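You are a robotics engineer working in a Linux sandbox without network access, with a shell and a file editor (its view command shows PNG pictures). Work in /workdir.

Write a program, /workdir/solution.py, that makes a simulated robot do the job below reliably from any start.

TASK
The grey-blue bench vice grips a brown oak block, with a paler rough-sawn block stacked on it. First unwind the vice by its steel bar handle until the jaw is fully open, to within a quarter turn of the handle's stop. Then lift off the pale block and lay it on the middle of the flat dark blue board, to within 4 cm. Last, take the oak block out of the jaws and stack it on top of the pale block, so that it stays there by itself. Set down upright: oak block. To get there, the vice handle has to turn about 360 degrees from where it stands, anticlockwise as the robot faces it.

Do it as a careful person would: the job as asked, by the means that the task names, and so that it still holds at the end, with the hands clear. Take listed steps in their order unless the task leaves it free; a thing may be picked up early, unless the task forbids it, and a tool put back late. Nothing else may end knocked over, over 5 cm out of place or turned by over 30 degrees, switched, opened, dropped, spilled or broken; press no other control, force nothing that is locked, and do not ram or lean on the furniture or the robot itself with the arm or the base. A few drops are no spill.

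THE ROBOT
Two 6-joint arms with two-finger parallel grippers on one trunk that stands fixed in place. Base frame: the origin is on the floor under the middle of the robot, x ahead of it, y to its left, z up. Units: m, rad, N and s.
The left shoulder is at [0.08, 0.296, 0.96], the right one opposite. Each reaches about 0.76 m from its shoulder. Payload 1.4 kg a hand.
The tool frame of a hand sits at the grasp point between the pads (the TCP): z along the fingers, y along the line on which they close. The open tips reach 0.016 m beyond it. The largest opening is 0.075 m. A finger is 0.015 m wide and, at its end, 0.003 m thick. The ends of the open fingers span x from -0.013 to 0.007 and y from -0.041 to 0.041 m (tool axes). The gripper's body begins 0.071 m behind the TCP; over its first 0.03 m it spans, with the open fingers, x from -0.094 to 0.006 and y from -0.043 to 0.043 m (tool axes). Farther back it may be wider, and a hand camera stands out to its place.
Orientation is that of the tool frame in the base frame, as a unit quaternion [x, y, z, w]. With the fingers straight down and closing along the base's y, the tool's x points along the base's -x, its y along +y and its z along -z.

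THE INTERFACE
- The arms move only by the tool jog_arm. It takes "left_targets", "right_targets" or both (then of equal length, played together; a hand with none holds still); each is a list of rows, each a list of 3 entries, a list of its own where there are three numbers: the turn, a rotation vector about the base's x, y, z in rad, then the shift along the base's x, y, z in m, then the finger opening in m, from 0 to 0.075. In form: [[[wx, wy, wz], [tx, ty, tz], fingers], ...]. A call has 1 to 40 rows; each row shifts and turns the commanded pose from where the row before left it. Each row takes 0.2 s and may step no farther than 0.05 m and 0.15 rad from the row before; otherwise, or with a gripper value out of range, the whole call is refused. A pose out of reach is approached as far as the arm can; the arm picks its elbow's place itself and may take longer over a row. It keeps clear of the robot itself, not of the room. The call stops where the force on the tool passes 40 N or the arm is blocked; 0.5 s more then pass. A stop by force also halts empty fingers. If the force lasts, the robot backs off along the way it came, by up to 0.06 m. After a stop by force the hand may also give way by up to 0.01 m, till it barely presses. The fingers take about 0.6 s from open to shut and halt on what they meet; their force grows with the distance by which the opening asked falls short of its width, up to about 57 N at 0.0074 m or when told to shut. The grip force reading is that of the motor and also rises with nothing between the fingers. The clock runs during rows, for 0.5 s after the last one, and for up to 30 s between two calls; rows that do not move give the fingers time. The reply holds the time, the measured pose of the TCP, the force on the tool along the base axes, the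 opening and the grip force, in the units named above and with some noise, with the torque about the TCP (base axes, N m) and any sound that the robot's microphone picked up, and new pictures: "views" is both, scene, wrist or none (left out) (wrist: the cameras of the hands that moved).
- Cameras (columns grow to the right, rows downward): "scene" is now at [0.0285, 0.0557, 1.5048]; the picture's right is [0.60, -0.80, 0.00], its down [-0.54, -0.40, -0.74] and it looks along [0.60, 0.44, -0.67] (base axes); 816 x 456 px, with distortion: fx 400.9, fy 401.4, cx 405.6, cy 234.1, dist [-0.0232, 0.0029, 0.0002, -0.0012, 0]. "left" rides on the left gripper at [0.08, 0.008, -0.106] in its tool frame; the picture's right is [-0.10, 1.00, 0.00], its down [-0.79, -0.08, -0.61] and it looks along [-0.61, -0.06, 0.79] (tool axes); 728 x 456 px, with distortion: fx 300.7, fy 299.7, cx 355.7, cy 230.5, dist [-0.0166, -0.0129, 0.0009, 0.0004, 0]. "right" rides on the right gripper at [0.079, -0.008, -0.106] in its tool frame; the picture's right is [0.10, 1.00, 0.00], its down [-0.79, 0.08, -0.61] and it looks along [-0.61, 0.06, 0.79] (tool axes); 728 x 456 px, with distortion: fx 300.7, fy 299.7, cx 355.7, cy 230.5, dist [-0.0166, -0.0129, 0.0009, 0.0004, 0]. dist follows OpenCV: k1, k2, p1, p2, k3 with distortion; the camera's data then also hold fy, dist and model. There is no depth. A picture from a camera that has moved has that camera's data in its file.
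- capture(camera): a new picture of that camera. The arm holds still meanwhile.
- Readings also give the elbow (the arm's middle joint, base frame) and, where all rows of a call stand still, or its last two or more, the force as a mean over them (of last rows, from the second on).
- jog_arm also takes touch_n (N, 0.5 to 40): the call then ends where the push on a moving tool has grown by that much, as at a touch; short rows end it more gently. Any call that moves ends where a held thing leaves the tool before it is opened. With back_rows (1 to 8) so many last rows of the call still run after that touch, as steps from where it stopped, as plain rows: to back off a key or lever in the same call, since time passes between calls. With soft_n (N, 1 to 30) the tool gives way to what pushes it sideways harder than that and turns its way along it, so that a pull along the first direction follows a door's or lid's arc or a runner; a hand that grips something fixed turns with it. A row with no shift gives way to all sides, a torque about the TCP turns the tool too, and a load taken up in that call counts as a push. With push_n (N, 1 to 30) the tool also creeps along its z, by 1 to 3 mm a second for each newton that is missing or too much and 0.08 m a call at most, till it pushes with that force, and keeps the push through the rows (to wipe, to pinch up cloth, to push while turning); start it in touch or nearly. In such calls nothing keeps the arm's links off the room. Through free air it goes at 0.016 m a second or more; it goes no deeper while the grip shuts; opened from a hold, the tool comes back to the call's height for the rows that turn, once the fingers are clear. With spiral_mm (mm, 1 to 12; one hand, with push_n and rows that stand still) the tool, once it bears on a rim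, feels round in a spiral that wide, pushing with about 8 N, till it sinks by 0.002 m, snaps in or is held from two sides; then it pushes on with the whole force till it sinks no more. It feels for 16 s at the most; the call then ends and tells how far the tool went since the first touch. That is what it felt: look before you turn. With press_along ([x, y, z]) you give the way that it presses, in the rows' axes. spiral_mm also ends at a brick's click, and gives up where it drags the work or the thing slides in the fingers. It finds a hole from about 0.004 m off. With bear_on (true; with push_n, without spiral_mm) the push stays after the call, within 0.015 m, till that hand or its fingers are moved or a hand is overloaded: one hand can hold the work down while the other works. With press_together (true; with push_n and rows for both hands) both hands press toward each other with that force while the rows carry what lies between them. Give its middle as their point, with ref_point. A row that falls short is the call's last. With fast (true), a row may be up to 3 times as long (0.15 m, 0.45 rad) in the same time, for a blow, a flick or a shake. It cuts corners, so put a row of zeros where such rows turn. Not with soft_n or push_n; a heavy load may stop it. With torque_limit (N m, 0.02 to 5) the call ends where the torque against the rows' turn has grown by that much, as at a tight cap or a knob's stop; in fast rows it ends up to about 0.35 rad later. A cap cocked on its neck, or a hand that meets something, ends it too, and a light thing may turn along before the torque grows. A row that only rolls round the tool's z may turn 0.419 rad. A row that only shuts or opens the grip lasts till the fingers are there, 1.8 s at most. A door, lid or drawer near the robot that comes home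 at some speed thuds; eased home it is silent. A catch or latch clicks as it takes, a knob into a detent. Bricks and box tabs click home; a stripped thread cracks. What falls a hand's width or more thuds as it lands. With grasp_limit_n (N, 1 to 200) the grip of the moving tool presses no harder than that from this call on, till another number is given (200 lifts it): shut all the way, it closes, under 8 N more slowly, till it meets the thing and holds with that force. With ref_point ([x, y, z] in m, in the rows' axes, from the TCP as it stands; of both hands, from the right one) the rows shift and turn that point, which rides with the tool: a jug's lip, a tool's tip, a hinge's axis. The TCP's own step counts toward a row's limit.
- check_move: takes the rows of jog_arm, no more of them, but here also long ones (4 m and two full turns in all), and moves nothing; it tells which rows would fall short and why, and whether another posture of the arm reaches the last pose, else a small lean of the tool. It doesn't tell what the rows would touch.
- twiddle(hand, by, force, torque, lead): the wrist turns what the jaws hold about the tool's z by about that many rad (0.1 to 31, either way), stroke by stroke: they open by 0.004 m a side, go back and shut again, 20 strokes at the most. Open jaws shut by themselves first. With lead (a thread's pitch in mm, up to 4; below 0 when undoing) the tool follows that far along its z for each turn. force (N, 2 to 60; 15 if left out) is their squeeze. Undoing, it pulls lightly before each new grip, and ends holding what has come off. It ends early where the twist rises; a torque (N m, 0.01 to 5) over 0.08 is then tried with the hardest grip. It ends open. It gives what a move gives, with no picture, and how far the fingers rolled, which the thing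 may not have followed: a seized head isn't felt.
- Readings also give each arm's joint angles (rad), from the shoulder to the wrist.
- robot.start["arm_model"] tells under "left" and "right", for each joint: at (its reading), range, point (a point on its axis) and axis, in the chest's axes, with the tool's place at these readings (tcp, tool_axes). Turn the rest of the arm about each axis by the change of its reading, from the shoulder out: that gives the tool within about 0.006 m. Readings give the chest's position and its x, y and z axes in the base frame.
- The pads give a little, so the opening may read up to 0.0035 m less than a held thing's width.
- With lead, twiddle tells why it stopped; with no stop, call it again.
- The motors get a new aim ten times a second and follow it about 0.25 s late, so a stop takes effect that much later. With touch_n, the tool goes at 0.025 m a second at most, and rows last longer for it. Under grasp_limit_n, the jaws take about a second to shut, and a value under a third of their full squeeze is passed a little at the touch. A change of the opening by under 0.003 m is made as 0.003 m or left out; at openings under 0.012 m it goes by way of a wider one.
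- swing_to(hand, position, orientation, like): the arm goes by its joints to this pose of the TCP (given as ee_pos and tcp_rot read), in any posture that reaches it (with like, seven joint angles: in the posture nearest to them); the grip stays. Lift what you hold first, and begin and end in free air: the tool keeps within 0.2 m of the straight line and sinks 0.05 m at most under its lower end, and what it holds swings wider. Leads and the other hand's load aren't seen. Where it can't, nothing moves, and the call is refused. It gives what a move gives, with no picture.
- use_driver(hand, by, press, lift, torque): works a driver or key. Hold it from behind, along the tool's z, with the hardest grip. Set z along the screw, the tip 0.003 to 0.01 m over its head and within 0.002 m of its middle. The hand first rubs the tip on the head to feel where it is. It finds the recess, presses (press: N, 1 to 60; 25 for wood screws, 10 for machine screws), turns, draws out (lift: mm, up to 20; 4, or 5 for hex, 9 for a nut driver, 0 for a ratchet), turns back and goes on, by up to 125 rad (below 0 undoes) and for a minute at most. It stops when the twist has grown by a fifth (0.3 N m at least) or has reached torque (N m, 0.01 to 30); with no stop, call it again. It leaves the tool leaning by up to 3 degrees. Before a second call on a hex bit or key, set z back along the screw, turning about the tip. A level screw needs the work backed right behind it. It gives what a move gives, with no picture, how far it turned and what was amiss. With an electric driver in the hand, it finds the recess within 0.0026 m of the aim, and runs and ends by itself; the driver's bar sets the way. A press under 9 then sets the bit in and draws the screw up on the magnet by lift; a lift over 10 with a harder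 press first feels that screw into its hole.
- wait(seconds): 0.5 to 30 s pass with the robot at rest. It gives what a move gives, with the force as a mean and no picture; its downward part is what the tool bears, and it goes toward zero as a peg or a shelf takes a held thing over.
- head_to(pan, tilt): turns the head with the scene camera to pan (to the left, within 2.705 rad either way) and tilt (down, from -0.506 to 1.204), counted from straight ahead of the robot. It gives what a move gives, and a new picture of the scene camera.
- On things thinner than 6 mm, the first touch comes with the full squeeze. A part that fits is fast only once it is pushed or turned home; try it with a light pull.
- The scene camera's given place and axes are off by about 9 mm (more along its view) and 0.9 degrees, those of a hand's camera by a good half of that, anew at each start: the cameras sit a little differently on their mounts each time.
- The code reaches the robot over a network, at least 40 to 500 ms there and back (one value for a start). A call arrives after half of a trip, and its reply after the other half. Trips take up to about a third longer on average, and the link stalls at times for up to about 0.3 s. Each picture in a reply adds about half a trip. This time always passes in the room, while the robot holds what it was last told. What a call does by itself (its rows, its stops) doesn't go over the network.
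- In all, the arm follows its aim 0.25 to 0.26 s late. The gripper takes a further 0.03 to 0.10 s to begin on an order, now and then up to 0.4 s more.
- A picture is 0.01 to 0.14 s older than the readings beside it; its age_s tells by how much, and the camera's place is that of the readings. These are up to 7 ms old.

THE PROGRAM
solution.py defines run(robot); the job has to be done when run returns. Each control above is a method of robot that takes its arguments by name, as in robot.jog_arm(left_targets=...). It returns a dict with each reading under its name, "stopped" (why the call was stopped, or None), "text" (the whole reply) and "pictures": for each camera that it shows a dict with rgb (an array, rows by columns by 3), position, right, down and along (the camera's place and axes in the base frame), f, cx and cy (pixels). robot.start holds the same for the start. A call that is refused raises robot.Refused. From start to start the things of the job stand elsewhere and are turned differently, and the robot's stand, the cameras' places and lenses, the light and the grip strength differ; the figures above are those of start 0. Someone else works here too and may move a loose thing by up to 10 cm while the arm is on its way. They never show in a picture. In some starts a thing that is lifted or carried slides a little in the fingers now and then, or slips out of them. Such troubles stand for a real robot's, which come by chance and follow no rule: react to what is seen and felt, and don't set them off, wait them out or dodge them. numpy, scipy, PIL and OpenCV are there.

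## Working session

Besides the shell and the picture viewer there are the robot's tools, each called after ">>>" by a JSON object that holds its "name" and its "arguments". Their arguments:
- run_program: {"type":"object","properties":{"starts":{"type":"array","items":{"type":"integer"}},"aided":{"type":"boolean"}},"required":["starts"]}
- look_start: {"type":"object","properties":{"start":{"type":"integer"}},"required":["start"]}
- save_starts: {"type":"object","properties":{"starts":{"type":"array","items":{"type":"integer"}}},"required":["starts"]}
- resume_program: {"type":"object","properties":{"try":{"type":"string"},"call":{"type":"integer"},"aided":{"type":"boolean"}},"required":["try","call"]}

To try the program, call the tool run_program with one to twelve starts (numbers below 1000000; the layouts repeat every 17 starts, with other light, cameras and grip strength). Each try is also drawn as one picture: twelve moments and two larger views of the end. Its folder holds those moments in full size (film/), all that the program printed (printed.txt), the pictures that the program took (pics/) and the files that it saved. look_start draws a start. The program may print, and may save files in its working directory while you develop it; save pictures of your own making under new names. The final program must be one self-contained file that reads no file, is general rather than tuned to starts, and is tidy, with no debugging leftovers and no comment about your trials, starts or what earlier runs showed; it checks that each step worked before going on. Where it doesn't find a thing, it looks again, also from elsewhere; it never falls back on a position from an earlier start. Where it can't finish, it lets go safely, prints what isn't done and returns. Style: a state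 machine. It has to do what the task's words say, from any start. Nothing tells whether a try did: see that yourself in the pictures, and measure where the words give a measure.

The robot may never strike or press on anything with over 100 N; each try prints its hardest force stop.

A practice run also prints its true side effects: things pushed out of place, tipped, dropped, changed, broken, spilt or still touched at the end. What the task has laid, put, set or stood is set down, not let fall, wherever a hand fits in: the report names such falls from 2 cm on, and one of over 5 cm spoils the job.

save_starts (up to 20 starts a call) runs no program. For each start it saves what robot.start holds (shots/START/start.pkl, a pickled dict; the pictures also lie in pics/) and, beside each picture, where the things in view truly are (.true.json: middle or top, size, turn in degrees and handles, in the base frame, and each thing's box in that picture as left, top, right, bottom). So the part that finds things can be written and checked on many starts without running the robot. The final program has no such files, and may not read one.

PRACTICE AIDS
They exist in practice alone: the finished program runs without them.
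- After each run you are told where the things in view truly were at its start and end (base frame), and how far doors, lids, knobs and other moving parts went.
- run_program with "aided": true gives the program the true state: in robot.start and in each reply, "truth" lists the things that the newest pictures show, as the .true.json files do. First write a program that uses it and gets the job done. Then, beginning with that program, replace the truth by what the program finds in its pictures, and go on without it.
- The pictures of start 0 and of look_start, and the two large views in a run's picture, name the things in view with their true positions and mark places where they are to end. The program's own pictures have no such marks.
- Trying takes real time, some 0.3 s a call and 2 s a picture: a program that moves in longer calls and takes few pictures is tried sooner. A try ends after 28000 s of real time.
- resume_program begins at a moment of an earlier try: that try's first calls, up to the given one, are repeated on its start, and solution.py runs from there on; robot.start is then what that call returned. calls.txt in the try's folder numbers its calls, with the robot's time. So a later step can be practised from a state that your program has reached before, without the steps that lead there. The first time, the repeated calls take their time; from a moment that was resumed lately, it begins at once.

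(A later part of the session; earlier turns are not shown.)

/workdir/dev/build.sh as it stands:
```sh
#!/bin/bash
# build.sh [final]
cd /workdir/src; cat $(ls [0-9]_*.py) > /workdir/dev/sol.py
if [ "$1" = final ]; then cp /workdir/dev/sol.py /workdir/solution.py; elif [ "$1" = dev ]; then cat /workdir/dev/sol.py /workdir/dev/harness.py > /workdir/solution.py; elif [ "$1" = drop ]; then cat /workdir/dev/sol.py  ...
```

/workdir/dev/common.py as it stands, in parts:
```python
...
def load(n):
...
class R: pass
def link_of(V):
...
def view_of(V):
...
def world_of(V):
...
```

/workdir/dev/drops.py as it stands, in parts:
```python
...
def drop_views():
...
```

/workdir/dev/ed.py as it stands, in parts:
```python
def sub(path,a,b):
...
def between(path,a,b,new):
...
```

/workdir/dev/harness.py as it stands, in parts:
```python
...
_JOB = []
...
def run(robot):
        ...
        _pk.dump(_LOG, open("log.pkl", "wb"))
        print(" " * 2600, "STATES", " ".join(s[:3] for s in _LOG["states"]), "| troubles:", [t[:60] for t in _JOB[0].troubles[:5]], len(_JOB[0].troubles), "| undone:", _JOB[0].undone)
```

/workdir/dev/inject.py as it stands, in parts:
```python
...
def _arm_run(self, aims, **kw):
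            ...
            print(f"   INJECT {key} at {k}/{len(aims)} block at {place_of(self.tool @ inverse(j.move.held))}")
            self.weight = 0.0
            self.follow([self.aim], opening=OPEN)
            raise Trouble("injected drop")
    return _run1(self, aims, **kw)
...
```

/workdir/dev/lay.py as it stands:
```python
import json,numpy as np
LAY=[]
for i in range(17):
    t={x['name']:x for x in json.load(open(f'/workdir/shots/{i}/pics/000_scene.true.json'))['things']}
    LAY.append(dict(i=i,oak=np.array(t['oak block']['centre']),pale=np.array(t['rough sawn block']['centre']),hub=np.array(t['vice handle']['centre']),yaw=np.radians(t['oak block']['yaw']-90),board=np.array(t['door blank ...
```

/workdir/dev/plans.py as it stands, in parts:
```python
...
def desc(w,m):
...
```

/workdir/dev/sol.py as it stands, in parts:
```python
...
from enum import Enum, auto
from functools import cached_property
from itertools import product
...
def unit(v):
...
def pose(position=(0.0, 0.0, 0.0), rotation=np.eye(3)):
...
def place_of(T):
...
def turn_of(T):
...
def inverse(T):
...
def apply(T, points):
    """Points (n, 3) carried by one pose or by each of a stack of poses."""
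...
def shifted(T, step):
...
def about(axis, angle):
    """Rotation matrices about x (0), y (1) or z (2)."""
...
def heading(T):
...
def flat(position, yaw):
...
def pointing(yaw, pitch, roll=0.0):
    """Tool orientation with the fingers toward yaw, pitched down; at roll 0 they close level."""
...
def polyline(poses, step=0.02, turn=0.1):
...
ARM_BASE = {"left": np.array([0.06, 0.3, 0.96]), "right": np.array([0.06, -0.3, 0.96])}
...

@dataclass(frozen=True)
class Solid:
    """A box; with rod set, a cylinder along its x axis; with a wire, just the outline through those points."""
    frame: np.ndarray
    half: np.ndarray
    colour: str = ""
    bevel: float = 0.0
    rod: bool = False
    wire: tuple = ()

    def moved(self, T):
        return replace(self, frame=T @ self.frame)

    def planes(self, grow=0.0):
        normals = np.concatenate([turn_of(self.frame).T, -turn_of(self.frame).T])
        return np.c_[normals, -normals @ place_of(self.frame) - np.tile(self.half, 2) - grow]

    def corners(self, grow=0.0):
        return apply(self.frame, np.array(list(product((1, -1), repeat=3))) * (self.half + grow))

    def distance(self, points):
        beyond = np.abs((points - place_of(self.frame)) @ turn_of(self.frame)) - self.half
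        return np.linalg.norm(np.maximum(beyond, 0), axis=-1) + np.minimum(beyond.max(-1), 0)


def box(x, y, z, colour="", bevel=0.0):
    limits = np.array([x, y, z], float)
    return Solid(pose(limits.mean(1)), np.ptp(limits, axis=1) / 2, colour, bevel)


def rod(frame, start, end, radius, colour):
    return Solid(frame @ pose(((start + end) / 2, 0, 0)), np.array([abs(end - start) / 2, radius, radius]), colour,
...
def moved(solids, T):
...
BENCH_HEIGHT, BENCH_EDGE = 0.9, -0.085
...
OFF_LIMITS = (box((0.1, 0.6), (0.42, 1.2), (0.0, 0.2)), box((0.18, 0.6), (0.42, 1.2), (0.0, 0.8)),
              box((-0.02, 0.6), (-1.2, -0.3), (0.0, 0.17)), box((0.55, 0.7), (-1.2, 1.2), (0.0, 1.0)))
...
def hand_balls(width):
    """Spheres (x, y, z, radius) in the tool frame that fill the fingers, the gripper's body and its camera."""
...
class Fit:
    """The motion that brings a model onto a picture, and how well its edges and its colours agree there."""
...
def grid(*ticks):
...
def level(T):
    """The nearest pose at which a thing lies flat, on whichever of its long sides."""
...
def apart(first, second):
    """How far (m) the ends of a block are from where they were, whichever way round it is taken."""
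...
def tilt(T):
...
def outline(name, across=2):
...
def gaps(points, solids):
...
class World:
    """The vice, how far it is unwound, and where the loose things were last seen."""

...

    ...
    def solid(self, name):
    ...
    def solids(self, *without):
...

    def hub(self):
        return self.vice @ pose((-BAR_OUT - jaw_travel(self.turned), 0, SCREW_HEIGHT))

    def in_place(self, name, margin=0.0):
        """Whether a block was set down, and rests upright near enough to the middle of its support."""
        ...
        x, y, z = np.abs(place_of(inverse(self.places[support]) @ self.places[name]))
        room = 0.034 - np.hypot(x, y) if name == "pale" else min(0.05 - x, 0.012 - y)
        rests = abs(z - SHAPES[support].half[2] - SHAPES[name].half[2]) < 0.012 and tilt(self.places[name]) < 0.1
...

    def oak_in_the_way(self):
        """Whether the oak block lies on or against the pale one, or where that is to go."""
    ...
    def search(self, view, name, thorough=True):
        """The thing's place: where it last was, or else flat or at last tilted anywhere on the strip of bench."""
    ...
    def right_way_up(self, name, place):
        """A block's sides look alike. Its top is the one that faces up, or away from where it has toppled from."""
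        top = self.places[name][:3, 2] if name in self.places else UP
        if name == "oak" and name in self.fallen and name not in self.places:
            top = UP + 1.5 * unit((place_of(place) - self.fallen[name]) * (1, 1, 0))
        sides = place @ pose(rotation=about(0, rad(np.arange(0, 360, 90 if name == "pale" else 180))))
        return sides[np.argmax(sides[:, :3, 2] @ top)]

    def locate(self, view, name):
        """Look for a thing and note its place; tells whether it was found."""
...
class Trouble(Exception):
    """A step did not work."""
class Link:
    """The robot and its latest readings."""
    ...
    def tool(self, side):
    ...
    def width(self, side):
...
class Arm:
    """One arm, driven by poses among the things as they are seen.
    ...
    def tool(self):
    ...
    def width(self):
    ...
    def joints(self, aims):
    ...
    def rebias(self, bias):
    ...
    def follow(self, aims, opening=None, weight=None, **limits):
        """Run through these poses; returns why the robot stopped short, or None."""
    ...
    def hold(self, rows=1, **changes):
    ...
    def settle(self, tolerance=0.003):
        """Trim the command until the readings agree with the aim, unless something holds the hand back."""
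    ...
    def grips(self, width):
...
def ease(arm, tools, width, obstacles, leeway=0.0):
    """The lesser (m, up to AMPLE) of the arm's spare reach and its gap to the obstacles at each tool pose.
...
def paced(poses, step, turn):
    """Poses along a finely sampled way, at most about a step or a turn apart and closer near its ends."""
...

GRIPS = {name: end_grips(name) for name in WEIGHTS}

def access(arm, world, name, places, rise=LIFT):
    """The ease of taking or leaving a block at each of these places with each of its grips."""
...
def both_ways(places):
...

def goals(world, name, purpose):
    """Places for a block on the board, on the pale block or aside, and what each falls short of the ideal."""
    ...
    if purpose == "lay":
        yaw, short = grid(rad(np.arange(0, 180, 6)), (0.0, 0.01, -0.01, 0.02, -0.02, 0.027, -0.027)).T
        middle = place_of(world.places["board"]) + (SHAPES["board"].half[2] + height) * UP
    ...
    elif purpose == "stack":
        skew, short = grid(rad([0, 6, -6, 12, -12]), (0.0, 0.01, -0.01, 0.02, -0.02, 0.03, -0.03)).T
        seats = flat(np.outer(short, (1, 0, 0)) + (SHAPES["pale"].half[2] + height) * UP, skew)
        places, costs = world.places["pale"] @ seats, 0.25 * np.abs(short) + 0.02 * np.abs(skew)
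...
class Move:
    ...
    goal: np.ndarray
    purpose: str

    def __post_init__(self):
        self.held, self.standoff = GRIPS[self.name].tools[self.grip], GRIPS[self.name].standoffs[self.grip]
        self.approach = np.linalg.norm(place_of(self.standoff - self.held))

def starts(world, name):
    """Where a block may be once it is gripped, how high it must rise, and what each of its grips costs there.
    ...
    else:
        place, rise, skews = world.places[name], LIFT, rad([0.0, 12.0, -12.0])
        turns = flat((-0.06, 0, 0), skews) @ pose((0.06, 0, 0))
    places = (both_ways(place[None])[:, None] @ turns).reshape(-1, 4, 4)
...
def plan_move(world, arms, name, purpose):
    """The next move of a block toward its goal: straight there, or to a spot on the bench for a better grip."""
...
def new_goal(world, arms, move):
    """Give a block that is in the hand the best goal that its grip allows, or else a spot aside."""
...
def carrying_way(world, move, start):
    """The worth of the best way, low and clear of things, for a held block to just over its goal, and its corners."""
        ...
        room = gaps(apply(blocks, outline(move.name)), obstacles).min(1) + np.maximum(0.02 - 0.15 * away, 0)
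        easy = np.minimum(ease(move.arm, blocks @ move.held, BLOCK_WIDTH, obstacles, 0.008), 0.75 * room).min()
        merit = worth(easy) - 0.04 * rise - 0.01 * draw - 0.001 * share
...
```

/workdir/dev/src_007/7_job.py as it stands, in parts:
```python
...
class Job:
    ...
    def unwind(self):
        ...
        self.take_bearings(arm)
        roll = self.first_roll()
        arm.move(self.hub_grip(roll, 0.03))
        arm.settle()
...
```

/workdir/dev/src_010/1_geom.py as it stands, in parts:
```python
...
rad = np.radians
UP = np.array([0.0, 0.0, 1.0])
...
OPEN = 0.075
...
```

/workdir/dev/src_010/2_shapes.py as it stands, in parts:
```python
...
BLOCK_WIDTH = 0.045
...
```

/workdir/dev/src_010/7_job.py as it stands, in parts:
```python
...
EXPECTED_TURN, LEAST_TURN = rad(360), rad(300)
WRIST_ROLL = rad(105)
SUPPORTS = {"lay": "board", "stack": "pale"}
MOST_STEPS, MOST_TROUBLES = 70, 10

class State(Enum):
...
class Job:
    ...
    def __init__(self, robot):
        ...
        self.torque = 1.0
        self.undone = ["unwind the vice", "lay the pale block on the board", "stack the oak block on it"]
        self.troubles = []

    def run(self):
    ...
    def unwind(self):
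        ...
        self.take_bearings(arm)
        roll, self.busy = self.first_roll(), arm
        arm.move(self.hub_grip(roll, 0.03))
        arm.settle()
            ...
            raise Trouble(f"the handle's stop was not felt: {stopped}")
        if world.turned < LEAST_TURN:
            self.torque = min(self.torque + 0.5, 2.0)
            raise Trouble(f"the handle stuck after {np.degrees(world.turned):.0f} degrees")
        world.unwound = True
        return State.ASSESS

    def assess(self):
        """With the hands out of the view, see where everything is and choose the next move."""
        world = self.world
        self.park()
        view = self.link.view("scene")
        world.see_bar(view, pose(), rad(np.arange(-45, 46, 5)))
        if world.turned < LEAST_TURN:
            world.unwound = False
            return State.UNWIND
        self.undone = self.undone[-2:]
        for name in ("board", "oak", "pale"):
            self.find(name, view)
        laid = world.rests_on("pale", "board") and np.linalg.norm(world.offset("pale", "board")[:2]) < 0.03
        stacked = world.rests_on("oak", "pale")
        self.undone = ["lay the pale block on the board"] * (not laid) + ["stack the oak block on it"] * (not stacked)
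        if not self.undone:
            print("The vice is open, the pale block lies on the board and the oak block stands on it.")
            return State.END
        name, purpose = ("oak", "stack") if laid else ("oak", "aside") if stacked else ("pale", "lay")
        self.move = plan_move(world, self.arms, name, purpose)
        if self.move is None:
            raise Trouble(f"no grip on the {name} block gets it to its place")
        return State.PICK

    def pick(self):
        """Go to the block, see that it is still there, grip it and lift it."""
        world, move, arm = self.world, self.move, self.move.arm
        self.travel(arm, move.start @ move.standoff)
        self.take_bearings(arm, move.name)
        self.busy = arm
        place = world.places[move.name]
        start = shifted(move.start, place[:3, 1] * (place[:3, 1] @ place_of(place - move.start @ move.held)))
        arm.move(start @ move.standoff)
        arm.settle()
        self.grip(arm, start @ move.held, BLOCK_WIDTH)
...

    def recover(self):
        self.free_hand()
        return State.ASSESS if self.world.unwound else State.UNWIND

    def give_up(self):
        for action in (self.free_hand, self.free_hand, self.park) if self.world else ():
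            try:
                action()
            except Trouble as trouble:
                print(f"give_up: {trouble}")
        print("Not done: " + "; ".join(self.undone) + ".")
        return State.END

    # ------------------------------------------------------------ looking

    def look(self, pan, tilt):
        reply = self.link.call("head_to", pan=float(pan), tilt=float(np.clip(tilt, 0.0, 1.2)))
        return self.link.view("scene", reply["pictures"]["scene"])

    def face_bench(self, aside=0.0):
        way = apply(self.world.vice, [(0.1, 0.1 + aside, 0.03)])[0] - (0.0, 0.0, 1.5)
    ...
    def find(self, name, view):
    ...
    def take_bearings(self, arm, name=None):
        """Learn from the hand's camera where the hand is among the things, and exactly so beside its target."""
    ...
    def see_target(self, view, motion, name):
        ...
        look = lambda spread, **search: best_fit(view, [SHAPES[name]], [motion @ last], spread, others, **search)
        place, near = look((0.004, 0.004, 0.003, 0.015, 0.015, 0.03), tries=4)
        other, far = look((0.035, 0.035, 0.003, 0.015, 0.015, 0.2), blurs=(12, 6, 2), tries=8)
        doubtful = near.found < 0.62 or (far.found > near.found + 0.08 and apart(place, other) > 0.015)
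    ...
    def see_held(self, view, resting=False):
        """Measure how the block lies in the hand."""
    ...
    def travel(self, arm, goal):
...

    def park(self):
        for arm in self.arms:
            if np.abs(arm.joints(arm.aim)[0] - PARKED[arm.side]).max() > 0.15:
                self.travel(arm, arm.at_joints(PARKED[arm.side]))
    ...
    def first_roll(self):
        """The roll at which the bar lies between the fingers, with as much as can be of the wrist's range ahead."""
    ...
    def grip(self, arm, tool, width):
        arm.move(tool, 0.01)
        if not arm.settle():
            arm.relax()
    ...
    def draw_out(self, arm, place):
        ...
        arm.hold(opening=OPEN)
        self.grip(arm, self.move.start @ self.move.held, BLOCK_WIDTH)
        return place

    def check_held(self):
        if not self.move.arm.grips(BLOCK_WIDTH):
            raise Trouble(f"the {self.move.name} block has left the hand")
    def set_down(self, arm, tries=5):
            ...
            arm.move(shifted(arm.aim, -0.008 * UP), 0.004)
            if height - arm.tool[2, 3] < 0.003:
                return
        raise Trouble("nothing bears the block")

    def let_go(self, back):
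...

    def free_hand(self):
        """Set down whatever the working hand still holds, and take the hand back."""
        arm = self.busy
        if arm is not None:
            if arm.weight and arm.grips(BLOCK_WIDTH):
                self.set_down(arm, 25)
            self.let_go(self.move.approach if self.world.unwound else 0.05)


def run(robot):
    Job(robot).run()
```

```bash
cd /workdir && python - <<'E'
import sys; sys.path.insert(0,'dev')
from ed import *
between('6','@dataclass\nclass Grips','GRIPS = {','''@dataclass
class Grips:
    """Tool poses in a block's frame, the poses from which the hand comes to them, their widths and their costs."""
    tools: np.ndarray
    standoffs: np.ndarray
    widths: np.ndarray
    costs: np.ndarray


def end_grips(name):
    """Grips from a block's -x end, nearer or farther from its middle, flat or steep.

    They span its width. Those that span the oak block's height serve to set it up when it lies on its side.
    """
    pitches = np.r_[0:50:5, 50:81:10]
    table = {"pale": grid((0.0, 0.025, 0.045, 0.056, 0.064, 0.072), (0.004, 0.011), pitches, [0]),
             "oak": np.r_[grid((0.0, 0.03, 0.053, 0.065), (0.004, 0.016, 0.025), pitches, [0]),
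                          grid((0.05, 0.06), [0.004], range(30, 91, 10), (90, -90))]}
    depth, height, pitch, roll = (table[name] * (1, 1, rad(1), rad(1))).T
    tools = pose(rotation=about(0, roll)) @ pose(np.c_[-depth, 0 * depth, height], pointing(0.0, pitch))
    shape, hand = SHAPES[name], hand_balls(OPEN + 0.02)
    fits = (shape.distance(apply(tools, hand[:, :3])) - hand[:, 3]).min(1) > 0.008
    backs = tools[:, None] @ pose(grid([0.0], [0.0], -np.arange(0.05, 0.15, 0.005)))
    clear = shape.distance(apply(backs, [(0.007, 0, 0.016)])[..., 0, :]) > 0.028
    lever = WEIGHTS[name] * (0.03 * depth + 0.2 * np.maximum(depth - 0.055, 0))
    costs = lever + 0.1 * height + 0.004 * abs(pitch - 0.8) + 0.05 * abs(roll)
    return Grips(tools[fits], backs[np.arange(len(tools)), clear.argmax(1)][fits],
                 2 * np.abs(tools[fits, :3, 1]) @ shape.half, costs[fits])


''')
sub('6','(0.0, 0.01, -0.01, 0.02, -0.02, 0.027, -0.027)).T','(0.0, 0.01, -0.01, 0.018, -0.018, 0.025, -0.025)).T')
sub('6','''        skew, short = grid(rad([0, 6, -6, 12, -12]), (0.0, 0.01, -0.01, 0.02, -0.02, 0.03, -0.03)).T
''','''        skew, short = np.r_[grid(rad([0, 6, -6, 12, -12]), (0.0, 0.01, -0.01, 0.02, -0.02, 0.03, -0.03)),
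                            grid(rad(np.r_[-75:-20:10, 25:90:10]), (0.0, 0.03, -0.03))].T
''')
sub('6','''        self.approach = np''','''        self.width = GRIPS[self.name].widths[self.grip]
        self.approach = np''')
sub('6','''        place, rise, skews = world.places[name], LIFT, rad([0.0, 12.0, -12.0])
''','''        place, rise = world.places[name], LIFT
        skews = rad([0.0, 12.0, -12.0] if tilt(place) < 0.01 else [0.0])
''')
sub('6','ease(move.arm, blocks @ move.held, BLOCK_WIDTH, obstacles, 0.008)','ease(move.arm, blocks @ move.held, move.width, obstacles, 0.014)')
s=open('src/7_job.py').read()
sub('7','''SUPPORTS = {"lay": "board", "stack": "pale"}
''','''STEPS = ("unwind the vice", "lay the pale block on the board", "stack the oak block on it")
''')
sub('7','''        self.undone = ["unwind the vice", "lay the pale block on the board", "stack the oak block on it"]
''','''        self.steps_done = 0
''')
between('7','''        if world.turned < LEAST_TURN:
            world.unwound = False''','''    def recover''','''        if world.turned < LEAST_TURN:
            world.unwound, self.steps_done = False, 0
            return State.UNWIND
        self.steps_done = 1
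        for name in [name for name in ("board", "oak", "pale") if not world.locate(view, name)]:
            self.find(name, view)
        if not world.in_place("pale"):
            wishes = [("oak", "aside")] * world.oak_in_the_way() + [("pale", "lay")]
        elif not world.in_place("oak"):
            self.steps_done, wishes = 2, [("oak", "stack")]
        else:
            print("The vice is open, the pale block lies on the board and the oak block stands on it.")
            return State.END
        self.move = plan_move(world, self.arms, *wishes[0])
        if self.move is None:
            raise Trouble(f"no grip on the {wishes[0][0]} block gets it to its place")
        return State.PICK

    def pick(self):
        """Go to the block, see that it is still there, grip it and lift it."""
        world, move, arm = self.world, self.move, self.move.arm
        self.travel(arm, move.start @ move.standoff)
        self.take_bearings(arm, move.name)
        place = world.places[move.name]
        across = turn_of(place) @ move.held[:3, 1]
        start = shifted(move.start, across * (across @ place_of(place - move.start @ move.held)))
        arm.move(start @ move.standoff)
        arm.settle(min(0.003, (OPEN - move.width) / 3))
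        self.grip(arm, start @ move.held, move.width)
        slack = place_of(inverse(start) @ place)[0]
        place = start @ pose((slack, 0, 0))
        if slack > 0.008:
            place = self.draw_out(arm, place)
        move.held = inverse(place) @ arm.tool
        arm.load_point = place_of(inverse(move.held))
        world.take(move.name)
        self.lift(arm, LIFT)
        return State.CARRY

    def carry(self):
        """Take the block to just over its goal; if what it is to rest on has been moved, follow that."""
        world, move, arm = self.world, self.move, self.move.arm
        merit, corners = carrying_way(world, move, arm.aim @ inverse(move.held))
        if merit < -0.5:
            new_goal(world, self.arms, move)
            merit, corners = carrying_way(world, move, arm.aim @ inverse(move.held))
        if merit < -0.5:
            raise Trouble(f"there is no free way for the {move.name} block")
        for leg, tolerance in ((corners[:2], 0.008), (corners[2:], 0.003)):
            arm.run(paced(polyline([arm.aim, *(corner @ move.held for corner in leg)], 0.002, 0.01), 0.016, 0.07))
            arm.settle(tolerance)
            self.check_held()
        view, support = self.link.view("scene"), SUPPORTS[move.name]
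        self.see_held(view)
        seen = None if move.purpose == "aside" else world.search(view, support, thorough=False)
        if seen is None or apart(seen, world.places[support]) < 0.015:
            return State.PLACE
        world.places[support] = seen
        if support == "pale" and not world.in_place("pale"):
            move.purpose = "aside"
        new_goal(world, self.arms, move)
        return State.CARRY

    def place(self):
        """Line the block up over its goal, set it down, see that it is there and let go."""
        world, move, arm = self.world, self.move, self.move.arm
        for last in (False, False, True):
            arm.move(shifted(move.goal, LIFT * UP) @ move.held, 0.008)
            arm.settle()
            self.check_held()
            arm.move(move.goal @ move.held, 0.005)
            self.set_down(arm)
            self.see_held(self.link.view("scene"), resting=True)
            near = np.linalg.norm(place_of(move.goal - world.places[move.name])) < 0.015
            if last or move.purpose == "aside" or (near and world.in_place(move.name, 0.005)):
                break
            self.lift(arm, 0.02)
        self.let_go(move.approach)
        return State.ASSESS

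''')
sub('7','''        print("Not done: " + "; ".join(self.undone) + ".")''','''        print("Not done: " + "; ".join(STEPS[self.steps_done:]) + ".")''')
sub('7','''        roll, self.busy = self.first_roll(), arm
''','''        roll = self.first_roll()
''')
sub('7','''        arm.move(tool, 0.01)
''','''        self.busy = arm
        arm.move(tool, 0.01)
''')
sub('7','self.move.start @ self.move.held, BLOCK_WIDTH)','self.move.start @ self.move.held, self.move.width)')
sub('7','''    def check_held(self):
        if not self.move.arm.grips(BLOCK_WIDTH):''','''    def lift(self, arm, height):
        arm.hold(4, weight=WEIGHTS[self.move.name])
        arm.move(shifted(arm.aim, height * UP), 0.006)
        self.check_held()

    def check_held(self):
        if not self.move.arm.grips(self.move.width):''')
between('7','    def free_hand','def run(robot)','''    def free_hand(self):
        """Set down whatever the working hand still holds, or note that it has fallen, and take the hand back."""
        arm, move = self.busy, self.move
        if arm is None:
            return
        if arm.weight and arm.grips(move.width):
            self.set_down(arm, 25)
        elif arm.weight:
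            self.world.lose(move.name, place_of(arm.tool @ inverse(move.held)))
        self.let_go(move.approach if self.world.unwound else 0.05)


''')
sub('7','''        place, near = look((0.004, 0.004, 0.003, 0.015, 0.015, 0.03), tries=4)
''','''        vague = 1 if np.allclose(last, level(last)) else 3
        place, near = look(vague * np.array([0.004, 0.004, 0.003, 0.015, 0.015, 0.03]), tries=4 * vague)
''')
sub('4','''    def hub(self):''','''    def take(self, name):
        del self.places[name]
        self.fallen.pop(name, None)

    def lose(self, name, point):
        self.places.pop(name, None)
        self.fallen[name] = point

    def hub(self):''')
sub('4','''"""The vice, how far it is unwound, and where the loose things were last seen."""''','''"""The vice, how far it is unwound, where the loose things were last seen and from where any have fallen."""''')
sub('dev/harness.py','_JOB[0].undone','STEPS[_JOB[0].steps_done:]')
sub('dev/inject.py','''            self.weight = 0.0
            self.follow([self.aim], opening=OPEN)
''','''            w = self.weight; self.weight = 0.0
            self.follow([self.aim], opening=OPEN); self.follow([self.aim], opening=0.0); self.weight = w
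''')
E
grep -n "BLOCK_WIDTH\|undone" src/*.py; sed -n '/def assess/,/def pick/p' src/7_job.py
```

```text
    def assess(self):
        """With the hands out of the view, see where everything is and choose the next move."""
        world = self.world
        self.park()
        view = self.link.view("scene")
        world.see_bar(view, pose(), rad(np.arange(-45, 46, 5)))
        if world.turned < LEAST_TURN:
            world.unwound, self.steps_done = False, 0
            return State.UNWIND
        self.steps_done = 1
        for name in [name for name in ("board", "oak", "pale") if not world.locate(view, name)]:
            self.find(name, view)
        if not world.in_place("pale"):
            wishes = [("oak", "aside")] * world.oak_in_the_way() + [("pale", "lay")]
        elif not world.in_place("oak"):
            self.steps_done, wishes = 2, [("oak", "stack")]
        else:
            print("The vice is open, the pale block lies on the board and the oak block stands on it.")
            return State.END
        self.move = plan_move(world, self.arms, *wishes[0])
        if self.move is None:
            raise Trouble(f"no grip on the {wishes[0][0]} block gets it to its place")
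        return State.PICK

    def pick(self):
```

```bash
cd /workdir && python - <<'E'
import sys; sys.path.insert(0,'dev')
from ed import *
between('7','''        if not world.in_place("pale"):
            wishes''','''        return State.PICK''','''        stacked = world.in_place("oak")
        laid = world.in_place("pale", -0.004 if stacked else 0.0)
        self.steps_done += laid
        if laid and stacked:
            print("The vice is open, the pale block lies on the board and the oak block stands on it.")
            return State.END
        name, purpose = ("oak", "stack") if laid else ("oak", "aside") if world.oak_in_the_way() else ("pale", "lay")
        self.move = plan_move(world, self.arms, name, purpose)
        if self.move is None:
            raise Trouble(f"no grip on the {name} block gets it to its place")
''')
sub('6','''    purpose: str

''','''    purpose: str
    aloft: bool = False
    retried: bool = False

''')
sub('7','''        arm.hold(4, weight=WEIGHTS[self.move.name])
''','''        self.move.aloft = True
        arm.hold(4, weight=WEIGHTS[self.move.name])
''')
sub('7','''            if height - arm.tool[2, 3] < 0.003:
''','''            if height - arm.tool[2, 3] < 0.003:
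                self.move.aloft = False
''')
between('7','    def recover','    # ------------------------------------------------------------ looking','''    def recover(self):
        """Carry on once more with a block that is still in the hand; else let go and look again."""
        move = self.move
        if move and move.aloft and move.arm.grips(move.width) and not move.retried:
            move.retried = True
            return State.CARRY
        self.free_hand()
        return State.ASSESS if self.world.unwound else State.UNWIND

    def give_up(self):
        parking = [partial(self.park, arm) for arm in self.arms]
        for action in (self.free_hand, self.free_hand, *parking) if self.world else ():
            try:
                action()
            except Trouble as trouble:
                print(f"give_up: {trouble}")
        print("Not done: " + "; ".join(STEPS[self.steps_done:]) + ".")
        return State.END

''')
sub('1','import cached_property','import cached_property, partial')
sub('7','''    def park(self):
        for arm in self.arms:
''','''    def park(self, *arms):
        for arm in arms:
''')
s=open('src/7_job.py').read().replace('self.park()','self.park(*self.arms)'); open('src/7_job.py','w').write(s)
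between('7','    def free_hand','def run(robot)','''    def free_hand(self):
        """Set down whatever the working hand still holds, or note that it has fallen, and take the hand back."""
        arm, move = self.busy, self.move
        if move and move.aloft and arm.grips(move.width):
            self.set_down(arm, 25)
        elif move and move.aloft:
            self.world.lose(move.name, place_of(arm.tool @ inverse(move.held)))
            move.aloft = False
        if arm:
            self.let_go(move.approach if self.world.unwound else 0.05)


''')
sub('dev/inject.py','''            w = self.weight; self.weight = 0.0
            self.follow([self.aim], opening=OPEN); self.follow([self.aim], opening=0.0); self.weight = w
''','''            self.weight = 0.0
            self.follow([self.aim], opening=OPEN); j.move.width = 0.02
''')
E
bash dev/build.sh; cat > /tmp/tp.py <<'E'
import sys; sys.path.insert(0,'/workdir/dev')
from drops import *
from plans import desc
for st,k,V in drop_views():
    if (st,k) in eval(sys.argv[1]):
        v=view_of(V); w=world_of(V); w.fallen={'oak':{34:(.6325,.4068,1.02),35:(.5643,.1736,1.06),41:(.6012,.6442,1.03),43:(.6516,.5889,1.02),47:(.5363,.3244,1.04)}[st]}; t=time.time()
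        missing=[n for n in ('board','oak','pale') if not w.locate(v,n)]
        link=link_of(V); arms=[Arm(link,s) for s in ARM_BASE]
        for a in arms: a.rebias(V['bias'][a.side])
        print(st,missing,'tilt',np.degrees(tilt(w.places['oak'])).round(),V['truth']['oak']['tilt'],'top',w.places['oak'][:3,2],'laid',w.in_place('pale'))
        for _ in range(2):
            t=time.time(); m=plan_move(w,arms,'oak','stack')
            if m is None: print('   NONE',time.time()-t); break
            g=inverse(w.places['pale'])@m.goal
            print('  ',desc(w,m),f'w={m.width:.3f} pitch={np.degrees(np.arccos(m.held[0,2])):.0f} skew={np.degrees(heading(g)):.0f} way={carrying_way(w,m,shifted(m.start,LIFT*UP))[0]:.4f} {time.time()-t:.0f}s',flush=True)
            w.places['oak']=m.goal
            if m.purpose!='aside': break
E
python /tmp/tp.py "((34,13),(41,17),(43,9))" & python /tmp/tp.py "((35,17),(47,13))"; wait
```

```text
35 [] tilt 55.0 56 top [-0.588 -0.575  0.569] laid True
   oak  left  stack d=0.053 h=0.004 pitch=40 goal uv=[0.306 0.22 ] yaw=11 off=0.000 ease [20. 20. 20.] [20. 20. 20.] w=0.045 pitch=40 skew=-0 way=-0.0011 1s
34 ['board'] tilt 107.0 107 top [-0.314 -0.905 -0.289] laid True
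   oak  left  stack d=0.060 h=0.000 pitch=0 goal uv=[0.219 0.164] yaw=24 off=0.030 ease [19. 20. 20.] [20. 20. 20.] w=0.070 pitch=30 skew=55 way=0.0000 7s
41 [] tilt 90.0 90 top [ 0.518 -0.855  0.   ] laid True
   oak  left  stack d=0.060 h=0.000 pitch=0 goal uv=[0.331 0.22 ] yaw=57 off=0.000 ease [20. 20. 20.] [20. 20. 20.] w=0.070 pitch=50 skew=85 way=-0.0025 10s
47 [] tilt 91.0 90 top [ 0.623  0.782 -0.018] laid True
   NONE 7.304927349090576
43 [] tilt 90.0 90 top [ 0.094 -0.996  0.   ] laid True
   NONE 6.025037527084351
```

```bash
cd /workdir && cat > /tmp/tq.py <<'E'
import sys; sys.path.insert(0,'/workdir/dev')
from drops import *
for st,k,V in drop_views():
    if (st,k) in eval(sys.argv[1]):
        v=view_of(V); w=world_of(V); w.fallen={'oak':{34:(.6325,.4068,1.02),35:(.5643,.1736,1.06),41:(.6012,.6442,1.03),43:(.6516,.5889,1.02),47:(.5363,.3244,1.04)}[st]}; t=time.time()
        missing=[n for n in ('board','oak','pale') if not w.locate(v,n)]
        pickle.dump((w,V['bias']),open(f'/tmp/w{st}.pkl','wb'))
        link=link_of(V); arms=[Arm(link,s) for s in ARM_BASE]
        for a in arms: a.rebias(V['bias'][a.side])
        G=GRIPS['oak']; froms,rise,costs=starts(w,'oak'); places,_=goals(w,'oak','stack'); spots,_=goals(w,'oak','aside'); T=[]
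        for a in arms: T+= [*access(a,w,'oak',froms,rise),access(a,w,'oak',spots).max(0),access(a,w,'oak',places).max(0)]
        o=[]
        for j,g in enumerate(G.tools):
            r=np.array([t[j] for t in T])*1000
            if max(r[[0,1,4,5]])>-12 or (st==43 and G.widths[j]>.06 and r[1]>-60): o.append(f"{st} w={G.widths[j]:.3f} p={g[:3,3]} pitch={np.degrees(np.arccos(g[0,2])):.0f} {r.round()}")
        print('\n'.join(o[:30]))
E
python /tmp/tq.py "((43,9),)" > /tmp/a.txt & python /tmp/tq.py "((47,13),)"; wait; cat /tmp/a.txt
```

```text
47 w=0.070 p=[-0.05  -0.004  0.   ] pitch=90 [-204.    7.   -0.  -28. -332. -384.  -12. -251.]
47 w=0.070 p=[-0.06  -0.004  0.   ] pitch=90 [-202.   -2.   -0.  -24. -332. -383.   -7. -250.]
43 w=0.070 p=[-0.05   0.004  0.   ] pitch=50 [ -11. -355.   -1.   -5. -389. -651.   -0. -241.]
43 w=0.070 p=[-0.06   0.004  0.   ] pitch=30 [  -5. -413.   -0.   -2. -328. -705.   -0. -222.]
43 w=0.070 p=[-0.06   0.004  0.   ] pitch=40 [ -10. -387.   -1.   -1. -356. -681.   -1. -227.]
```

```bash
cd /workdir && cat > /tmp/tr.py <<'E'
import sys; sys.path.insert(0,'/workdir/dev')
from common import *
w,b=pickle.load(open('/tmp/w43.pkl','rb')); r=R(); r.start=start(9); a=Arm(Link(r),'left'); a.rebias(b['left'])
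G=GRIPS['oak']; places,_=goals(w,'oak','stack'); A=access(a,w,'oak',places)
for j in np.flatnonzero(G.widths>.06):
    k=A[:,j].argmax(); T=places[k]@G.tools[j]
    print(G.tools[j][:3,3],np.degrees(np.arccos(G.tools[j][0,2])).round(),(A[k,j]*1000).round(),np.degrees(heading(inverse(w.places['pale'])@places[k])).round(),a.joints(T))
print(w.places['pale'])
E
python /tmp/tr.py
```

```text
[-0.05  -0.004  0.   ] 30.0 -3.0 -65.0 (array([ 0.701,  0.83 ,  1.578, -0.837,  0.906,  1.571]), np.float64(0.07323055098076554))
[-0.05   0.004  0.   ] 30.0 -1.0 75.0 (array([ 0.223,  0.855,  1.529, -0.813, -0.969, -1.571]), np.float64(0.07323055098076554))
[-0.05  -0.004  0.   ] 40.0 -1.0 -75.0 (array([ 0.703,  0.858,  1.523, -0.81 ,  0.908,  1.571]), np.float64(0.07323055098076554))
[-0.05   0.004  0.   ] 40.0 -1.0 75.0 (array([ 0.273,  0.8  ,  1.634, -0.864, -0.744, -1.571]), np.float64(0.07323055098076554))
[-0.05  -0.004  0.   ] 50.0 0.0 -95.0 (array([ 0.723,  1.125,  0.997, -0.551,  1.102,  1.571]), np.float64(0.036507534348956594))
[-0.05   0.004  0.   ] 50.0 -5.0 65.0 (array([ 0.4  ,  0.646,  1.927, -1.003, -0.267, -1.571]), np.float64(0.07323055098076554))
[-0.05  -0.004  0.   ] 60.0 5.0 -95.0 (array([ 0.699,  0.918,  1.407, -0.753,  0.904,  1.571]), np.float64(0.07323055098076554))
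[-0.05   0.004  0.   ] 60.0 -1.0 85.0 (array([ 0.322,  0.705,  1.817, -0.951, -0.52 , -1.571]), np.float64(0.07323055098076554))
[-0.05  -0.004  0.   ] 70.0 2.0 -105.0 (array([ 0.71 ,  0.847,  1.544, -0.82 ,  0.915,  1.571]), np.float64(0.0732305509807655))
[-0.05   0.004  0.   ] 70.0 -2.0 115.0 (array([ 0.225,  0.869,  1.502, -0.8  , -0.967, -1.571]), np.float64(0.0732305509807655))
[-0.05  -0.004  0.   ] 80.0 7.0 -125.0 (array([ 0.731,  0.968,  1.308, -0.705,  1.11 ,  1.571]), np.float64(0.05395238975848608))
[-0.05   0.004  0.   ] 80.0 -2.0 125.0 (array([ 0.235,  0.893,  1.455, -0.777, -0.957, -1.571]), np.float64(0.0732305509807655))
[-0.05  -0.004  0.   ] 90.0 -2.0 -135.0 (array([ 0.718,  0.989,  1.268, -0.685,  1.097,  1.571]), np.float64(0.05591057811332841))
[-0.05   0.004  0.   ] 90.0 -2.0 135.0 (array([ 0.247,  0.915,  1.412, -0.756, -0.945, -1.571]), np.float64(0.0732305509807655))
[-0.06  -0.004  0.   ] 30.0 7.0 -65.0 (array([ 0.703,  0.923,  1.397, -0.749,  0.908,  1.571]), np.float64(0.07323055098076554))
[-0.06   0.004  0.   ] 30.0 -2.0 65.0 (array([ 0.258,  0.766,  1.701, -0.896, -0.759, -1.571]), np.float64(0.07323055098076554))
[-0.06  -0.004  0.   ] 40.0 9.0 -55.0 (array([ 0.614,  0.636,  1.946, -1.011,  0.47 ,  1.571]), np.float64(0.07323055098076554))
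[-0.06   0.004  0.   ] 40.0 -1.0 75.0 (array([ 0.261,  0.894,  1.453, -0.776, -0.756, -1.571]), np.float64(0.07323055098076554))
[-0.06  -0.004  0.   ] 50.0 4.0 -65.0 (array([ 0.623,  0.663,  1.895, -0.988,  0.478,  1.571]), np.float64(0.07323055098076554))
[-0.06   0.004  0.   ] 50.0 -0.0 55.0 (array([ 0.463,  0.62 ,  1.977, -1.026, -0.03 , -1.571]), np.float64(0.07323055098076554))
[-0.06  -0.004  0.   ] 60.0 2.0 -75.0 (array([ 0.627,  0.692,  1.841, -0.962,  0.483,  1.571]), np.float64(0.07323055098076554))
[-0.06   0.004  0.   ] 60.0 -1.0 85.0 (array([ 0.307,  0.794,  1.647, -0.87 , -0.536, -1.571]), np.float64(0.07323055098076554))
[-0.06  -0.004  0.   ] 70.0 12.0 -115.0 (array([ 0.721,  1.266,  0.714, -0.41 ,  1.101,  1.571]), np.float64(0.014430909976615336))
[-0.06   0.004  0.   ] 70.0 -3.0 125.0 (array([ 0.205,  1.365,  0.515, -0.309, -1.161, -1.571]), np.float64(0.004852950126620792))
[-0.06  -0.004  0.   ] 80.0 8.0 -125.0 (array([ 0.725,  1.131,  0.985, -0.545,  1.104,  1.571]), np.float64(0.03538267830987041))
[-0.06   0.004  0.   ] 80.0 -2.0 105.0 (array([ 0.306,  0.766,  1.701, -0.896, -0.537, -1.571]), np.float64(0.07323055098076554))
[-0.06  -0.004  0.   ] 90.0 11.0 -135.0 (array([ 0.726,  1.025,  1.195, -0.65 ,  1.106,  1.571]), np.float64(0.05466925514798234))
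[-0.06   0.004  0.   ] 90.0 -3.0 135.0 (array([ 0.253,  1.232,  0.783, -0.445, -0.939, -1.571]), np.float64(0.018909913848552395))
[[ 0.919 -0.395  0.     0.654]
 [ 0.395  0.919  0.     0.611]
 [ 0.     0.     1.     0.931]
 [ 0.     0.     0.     1.   ]]
```

```bash
cd /workdir && python - <<'E'
import sys; sys.path.insert(0,'/workdir/dev')
from common import *
for d in sorted(glob.glob('/workdir/runs/009*')+glob.glob('/workdir/runs/010*')):
    r=d.split('/')[-1].replace('start',''); L=load(r); o=[]
    for k,V in enumerate(L['views']):
        if V['state']=='PLACE' and V['move']['purpose']!='aside':
            m=V['move']; fs=[f for f in L['fits'] if f['view']==k]; f=max(fs,key=lambda f:Fit(**f['result']).merit); p=f['result']['motion']@f['solids'][0]['frame']
            sup=SUPPORTS[m['name']]; off=place_of(V['world']['places'][sup])-V['truth'][sup]['centre']
            t=turn_of(m['goal']).T@(np.array(V['truth'][m['name']]['centre'])+off-place_of(m['goal']))
            o.append(f"{m['name'][0]}{(place_of(inverse(m['goal'])@p)*1000).round().astype(int)}/{(t*1000).round().astype(int)}")
    print(r,' '.join(o))
E
```

```text
Traceback (most recent call last):
  File "<stdin>", line 7, in <module>
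ValueError: max() iterable argument is empty
```

```bash
cd /workdir && cat > dev/misses.py <<'E'
import sys; sys.path.insert(0,'/workdir/dev')
from common import *
for d in sorted(sum([glob.glob(f'/workdir/runs/{int(a):03d}*') for a in sys.argv[1:]],[])):
    r=d.split('/')[-1].replace('start',''); L=load(r); o=[]
    for k,V in enumerate(L['views']):
        fs=[f for f in L['fits'] if f['view']==k and f['who']=='see_held']
        if V['state']=='PLACE' and V['move']['purpose']!='aside' and fs:
            m=V['move']; f=max(fs,key=lambda f:Fit(**f['result']).merit); p=f['result']['motion']@f['solids'][0]['frame']
            sup=SUPPORTS[m['name']]; off=place_of(V['world']['places'][sup])-V['truth'][sup]['centre']
            t=turn_of(m['goal']).T@(np.array(V['truth'][m['name']]['centre'])+off-place_of(m['goal']))
            o.append(f"{m['name'][0]}{(place_of(inverse(m['goal'])@p)*1000).round().astype(int)}/{(t*1000).round().astype(int)}")
    print(r,' '.join(o))
E
python dev/misses.py 9 10
```

```text
009_21 p[3 1 0]/[4 2 1] o[2 3 1]/[-1  2  2]
009_22 p[7 3 0]/[6 4 1] o[7 0 0]/[7 0 1]
009_23 o[ 8 -1  0]/[26  4  1]
009_25 p[ 7 -1  1]/[ 5 -1  0] o[7 0 0]/[ 6 -5  3]
009_26 p[2 2 0]/[1 1 1] o[6 4 0]/[6 3 0]
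009_27 p[12  2  0]/[13  1  1] p[3 3 0]/[2 2 1] o[7 2 0]/[5 1 2]
009_28 p[5 3 0]/[4 2 1] o[4 7 0]/[3 6 1] o[1 0 0]/[ 0 -1  1]
009_29 p[12  4  1]/[12  4  2] p[3 3 0]/[1 2 1] o[8 7 1]/[9 8 2] o[-5  1  0]/[-1  3  1]
009_30 p[9 5 1]/[8 4 2] o[5 5 0]/[5 4 0]
009_33 p[4 1 0]/[ 3 -1  1] o[6 1 1]/[6 0 0]
010_34 p[4 1 0]/[3 1 1]
010_35 p[7 4 0]/[8 3 1]
010_38 
010_40 p[2 0 0]/[-4  0  2] p[8 0 0]/[ 3 -1  2]
010_41 p[11  3  0]/[11  4  1]
010_43 
010_46 p[7 2 0]/[11  2  1] o[11  2  0]/[12  2  2]
010_47 p[1 3 0]/[-4  1  2]
```

```bash
cd /workdir && python - <<'E'
import sys; sys.path.insert(0,'dev')
from ed import *
between('6','def goals(world','@dataclass\nclass Move','''def perches(world, yaws, shifts):
    """Places for the oak block on the pale one, turned from it and shifted along it, and what they cost."""
    yaw, shift = grid(rad(yaws), shifts).T
    seats = flat(np.outer(shift, (1, 0, 0)) + (SHAPES["pale"].half[2] + SHAPES["oak"].half[2]) * UP, yaw)
    return world.places["pale"] @ seats, 0.25 * np.abs(shift) + 0.02 * np.abs(yaw)


def spots_aside(world, name):
    """Free places on the bench, and what they cost."""
    depths = (-0.04, -0.02, 0.0, 0.02, 0.05, 0.09, 0.13, 0.18)
    u, v, yaw = grid(depths, np.arange(-0.21, 0.33, 0.03), rad(np.arange(0, 180, 15))).T
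    places = flat(np.c_[u, v, 0 * u + SHAPES[name].half[2]], yaw)
    places = world.vice @ places[apply(places, outline(name))[..., 0].min(1) > BENCH_EDGE - 0.012]
    corners = apply(places, outline(name))
    room = np.minimum(gaps(corners, world.solids(name, "board") + moved(OFF_LIMITS, world.vice)),
                      gaps(corners, [world.solid("board")]) + 0.015).min(1)
    travel = np.linalg.norm(place_of(places - world.places[name]), axis=1)
    return places[room > 0.025], (0.1 * np.maximum(0.07 - room, 0) + 0.01 * travel)[room > 0.025]


def goals(world, name, purpose):
    """Places for a block on the board, on the pale block or aside, and what each falls short of the ideal.

    With a finger under it, the oak block can only be set down where it overhangs the pale one.
    """
    if purpose == "lay":
        yaw, shift = grid(rad(np.arange(0, 180, 6)), (0.0, 0.01, -0.01, 0.018, -0.018, 0.025, -0.025)).T
        middle = place_of(world.places["board"]) + (SHAPES["board"].half[2] + SHAPES[name].half[2]) * UP
        groups = [(flat(middle, yaw) @ pose(np.outer(shift, (1, 0, 0))), 0.3 * np.abs(shift))]
    elif purpose == "stack":
        groups = [perches(world, range(-12, 13, 6), np.linspace(-0.03, 0.03, 7))]
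    else:
        groups = [spots_aside(world, name)]
        if name == "oak" and world.in_place("pale"):
            groups.append(perches(world, range(-90, 90, 10), (-0.055, -0.045, 0.0, 0.045, 0.055)))
    places, costs = map(np.concatenate, zip(*groups))
    return both_ways(places), np.tile(costs, 2)


''')
sub('7','if last or move.purpose == "aside" or (near and world.in_place(move.name, 0.005)):','if last or (near and (move.purpose == "aside" or world.in_place(move.name, 0.005))):')
sub('4','min(0.05 - x, 0.012 - y)','min(0.04 - x, 0.012 - y)')
E
bash dev/build.sh; python /tmp/tp.py "((34,13),(41,17),(43,9))" & python /tmp/tp.py "((35,17),(47,13))"; wait
```

```text
35 [] tilt 55.0 56 top [-0.588 -0.575  0.569] laid True
   oak  left  stack d=0.053 h=0.004 pitch=40 goal uv=[0.306 0.22 ] yaw=11 off=0.000 ease [20. 20. 20.] [20. 20. 20.] w=0.045 pitch=40 skew=-0 way=-0.0011 1s
34 ['board'] tilt 107.0 107 top [-0.314 -0.905 -0.289] laid True
   oak  left  aside d=0.060 h=0.000 pitch=0 goal uv=[0.209 0.175] yaw=-1 off=0.000 ease [20. 20. 20.] [20. 20. 20.] w=0.070 pitch=40 skew=40 way=0.0000 8s
   oak  left  stack d=0.000 h=0.004 pitch=40 goal uv=[0.24  0.143] yaw=-1 off=0.000 ease [20. 20. 20.] [20. 20. 19.] w=0.045 pitch=40 skew=-0 way=0.0000 1s
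47 [] tilt 91.0 90 top [ 0.623  0.782 -0.018] laid True
   NONE 8.272303342819214
41 [] tilt 90.0 90 top [ 0.518 -0.855  0.   ] laid True
   oak  left  aside d=0.060 h=0.000 pitch=0 goal uv=[0.28  0.241] yaw=12 off=0.000 ease [20. 20. 20.] [20. 20. 20.] w=0.070 pitch=50 skew=40 way=-0.0003 10s
   oak  left  stack d=0.000 h=0.025 pitch=20 goal uv=[0.331 0.22 ] yaw=22 off=0.000 ease [20. 20. 20.] [20. 20. 20.] w=0.045 pitch=20 skew=-0 way=0.0000 1s
43 [] tilt 90.0 90 top [ 0.094 -0.996  0.   ] laid True
   NONE 6.274279594421387
```

```bash
cd /workdir && python - <<'E'
import sys; sys.path.insert(0,'dev')
from ed import *
sub('4','''    def take(self, name):
        del self.places[name]
        self.fallen.pop(name, None)

''','')
sub('4','''        self.places.pop(name, None)
''','''        del self.places[name]
''')
sub('7','''        world.take(move.name)
''','''        world.fallen.pop(move.name, None)
''')
between('4','''        top = self.places[name][:3, 2] if''','''        sides =''','''        top = UP
        if name == "oak":
            way = self.places[name][:3, 2] if name in self.places else unit(place_of(place) - self.fallen[name])
            top = UP + 1.5 * way * (1, 1, 0)
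''')
E
bash dev/build.sh dev; python -c "import solution"; python dev/mc_plans.py 1 none 0 3 4 6 7 & python dev/mc_plans.py 2 none 13 14 15 16 9; wait
```

```text
13  pale-l-lay d25 p35 s0 | oak-l-stack d53 p45 s0
0  pale-r-aside d45 p20 s0 | pale-l-lay d-0 p45 s0 | oak-l-stack d53 p45 s0
14  pale-l-aside d45 p20 s0 | pale-l-lay d-0 p35 s0 | oak-l-stack d53 p40 s0
3  pale-r-aside d72 p10 s0 | pale-l-lay d-0 p40 s0 | oak-l-stack d53 p20 s0
15  pale-r-aside d64 p10 s0 | pale-l-lay d45 p35 s0 | oak-l-stack d53 p15 s0
4  pale-r-aside d64 p10 s0 | pale-l-lay d45 p35 s0 | oak-l-stack d53 p15 s0
6  pale-l-lay d72 p30 s0 | oak-l-stack d53 p5 s3
16  pale-l-aside d45 p15 s0 | pale-l-lay d25 p35 s0 | oak-l-stack d53 p30 s0
7  pale-l-lay d25 p40 s0 | oak-l-stack d53 p40 s0
9  pale-l-lay d25 p35 s0 | oak-l-stack d53 p35 s0
```

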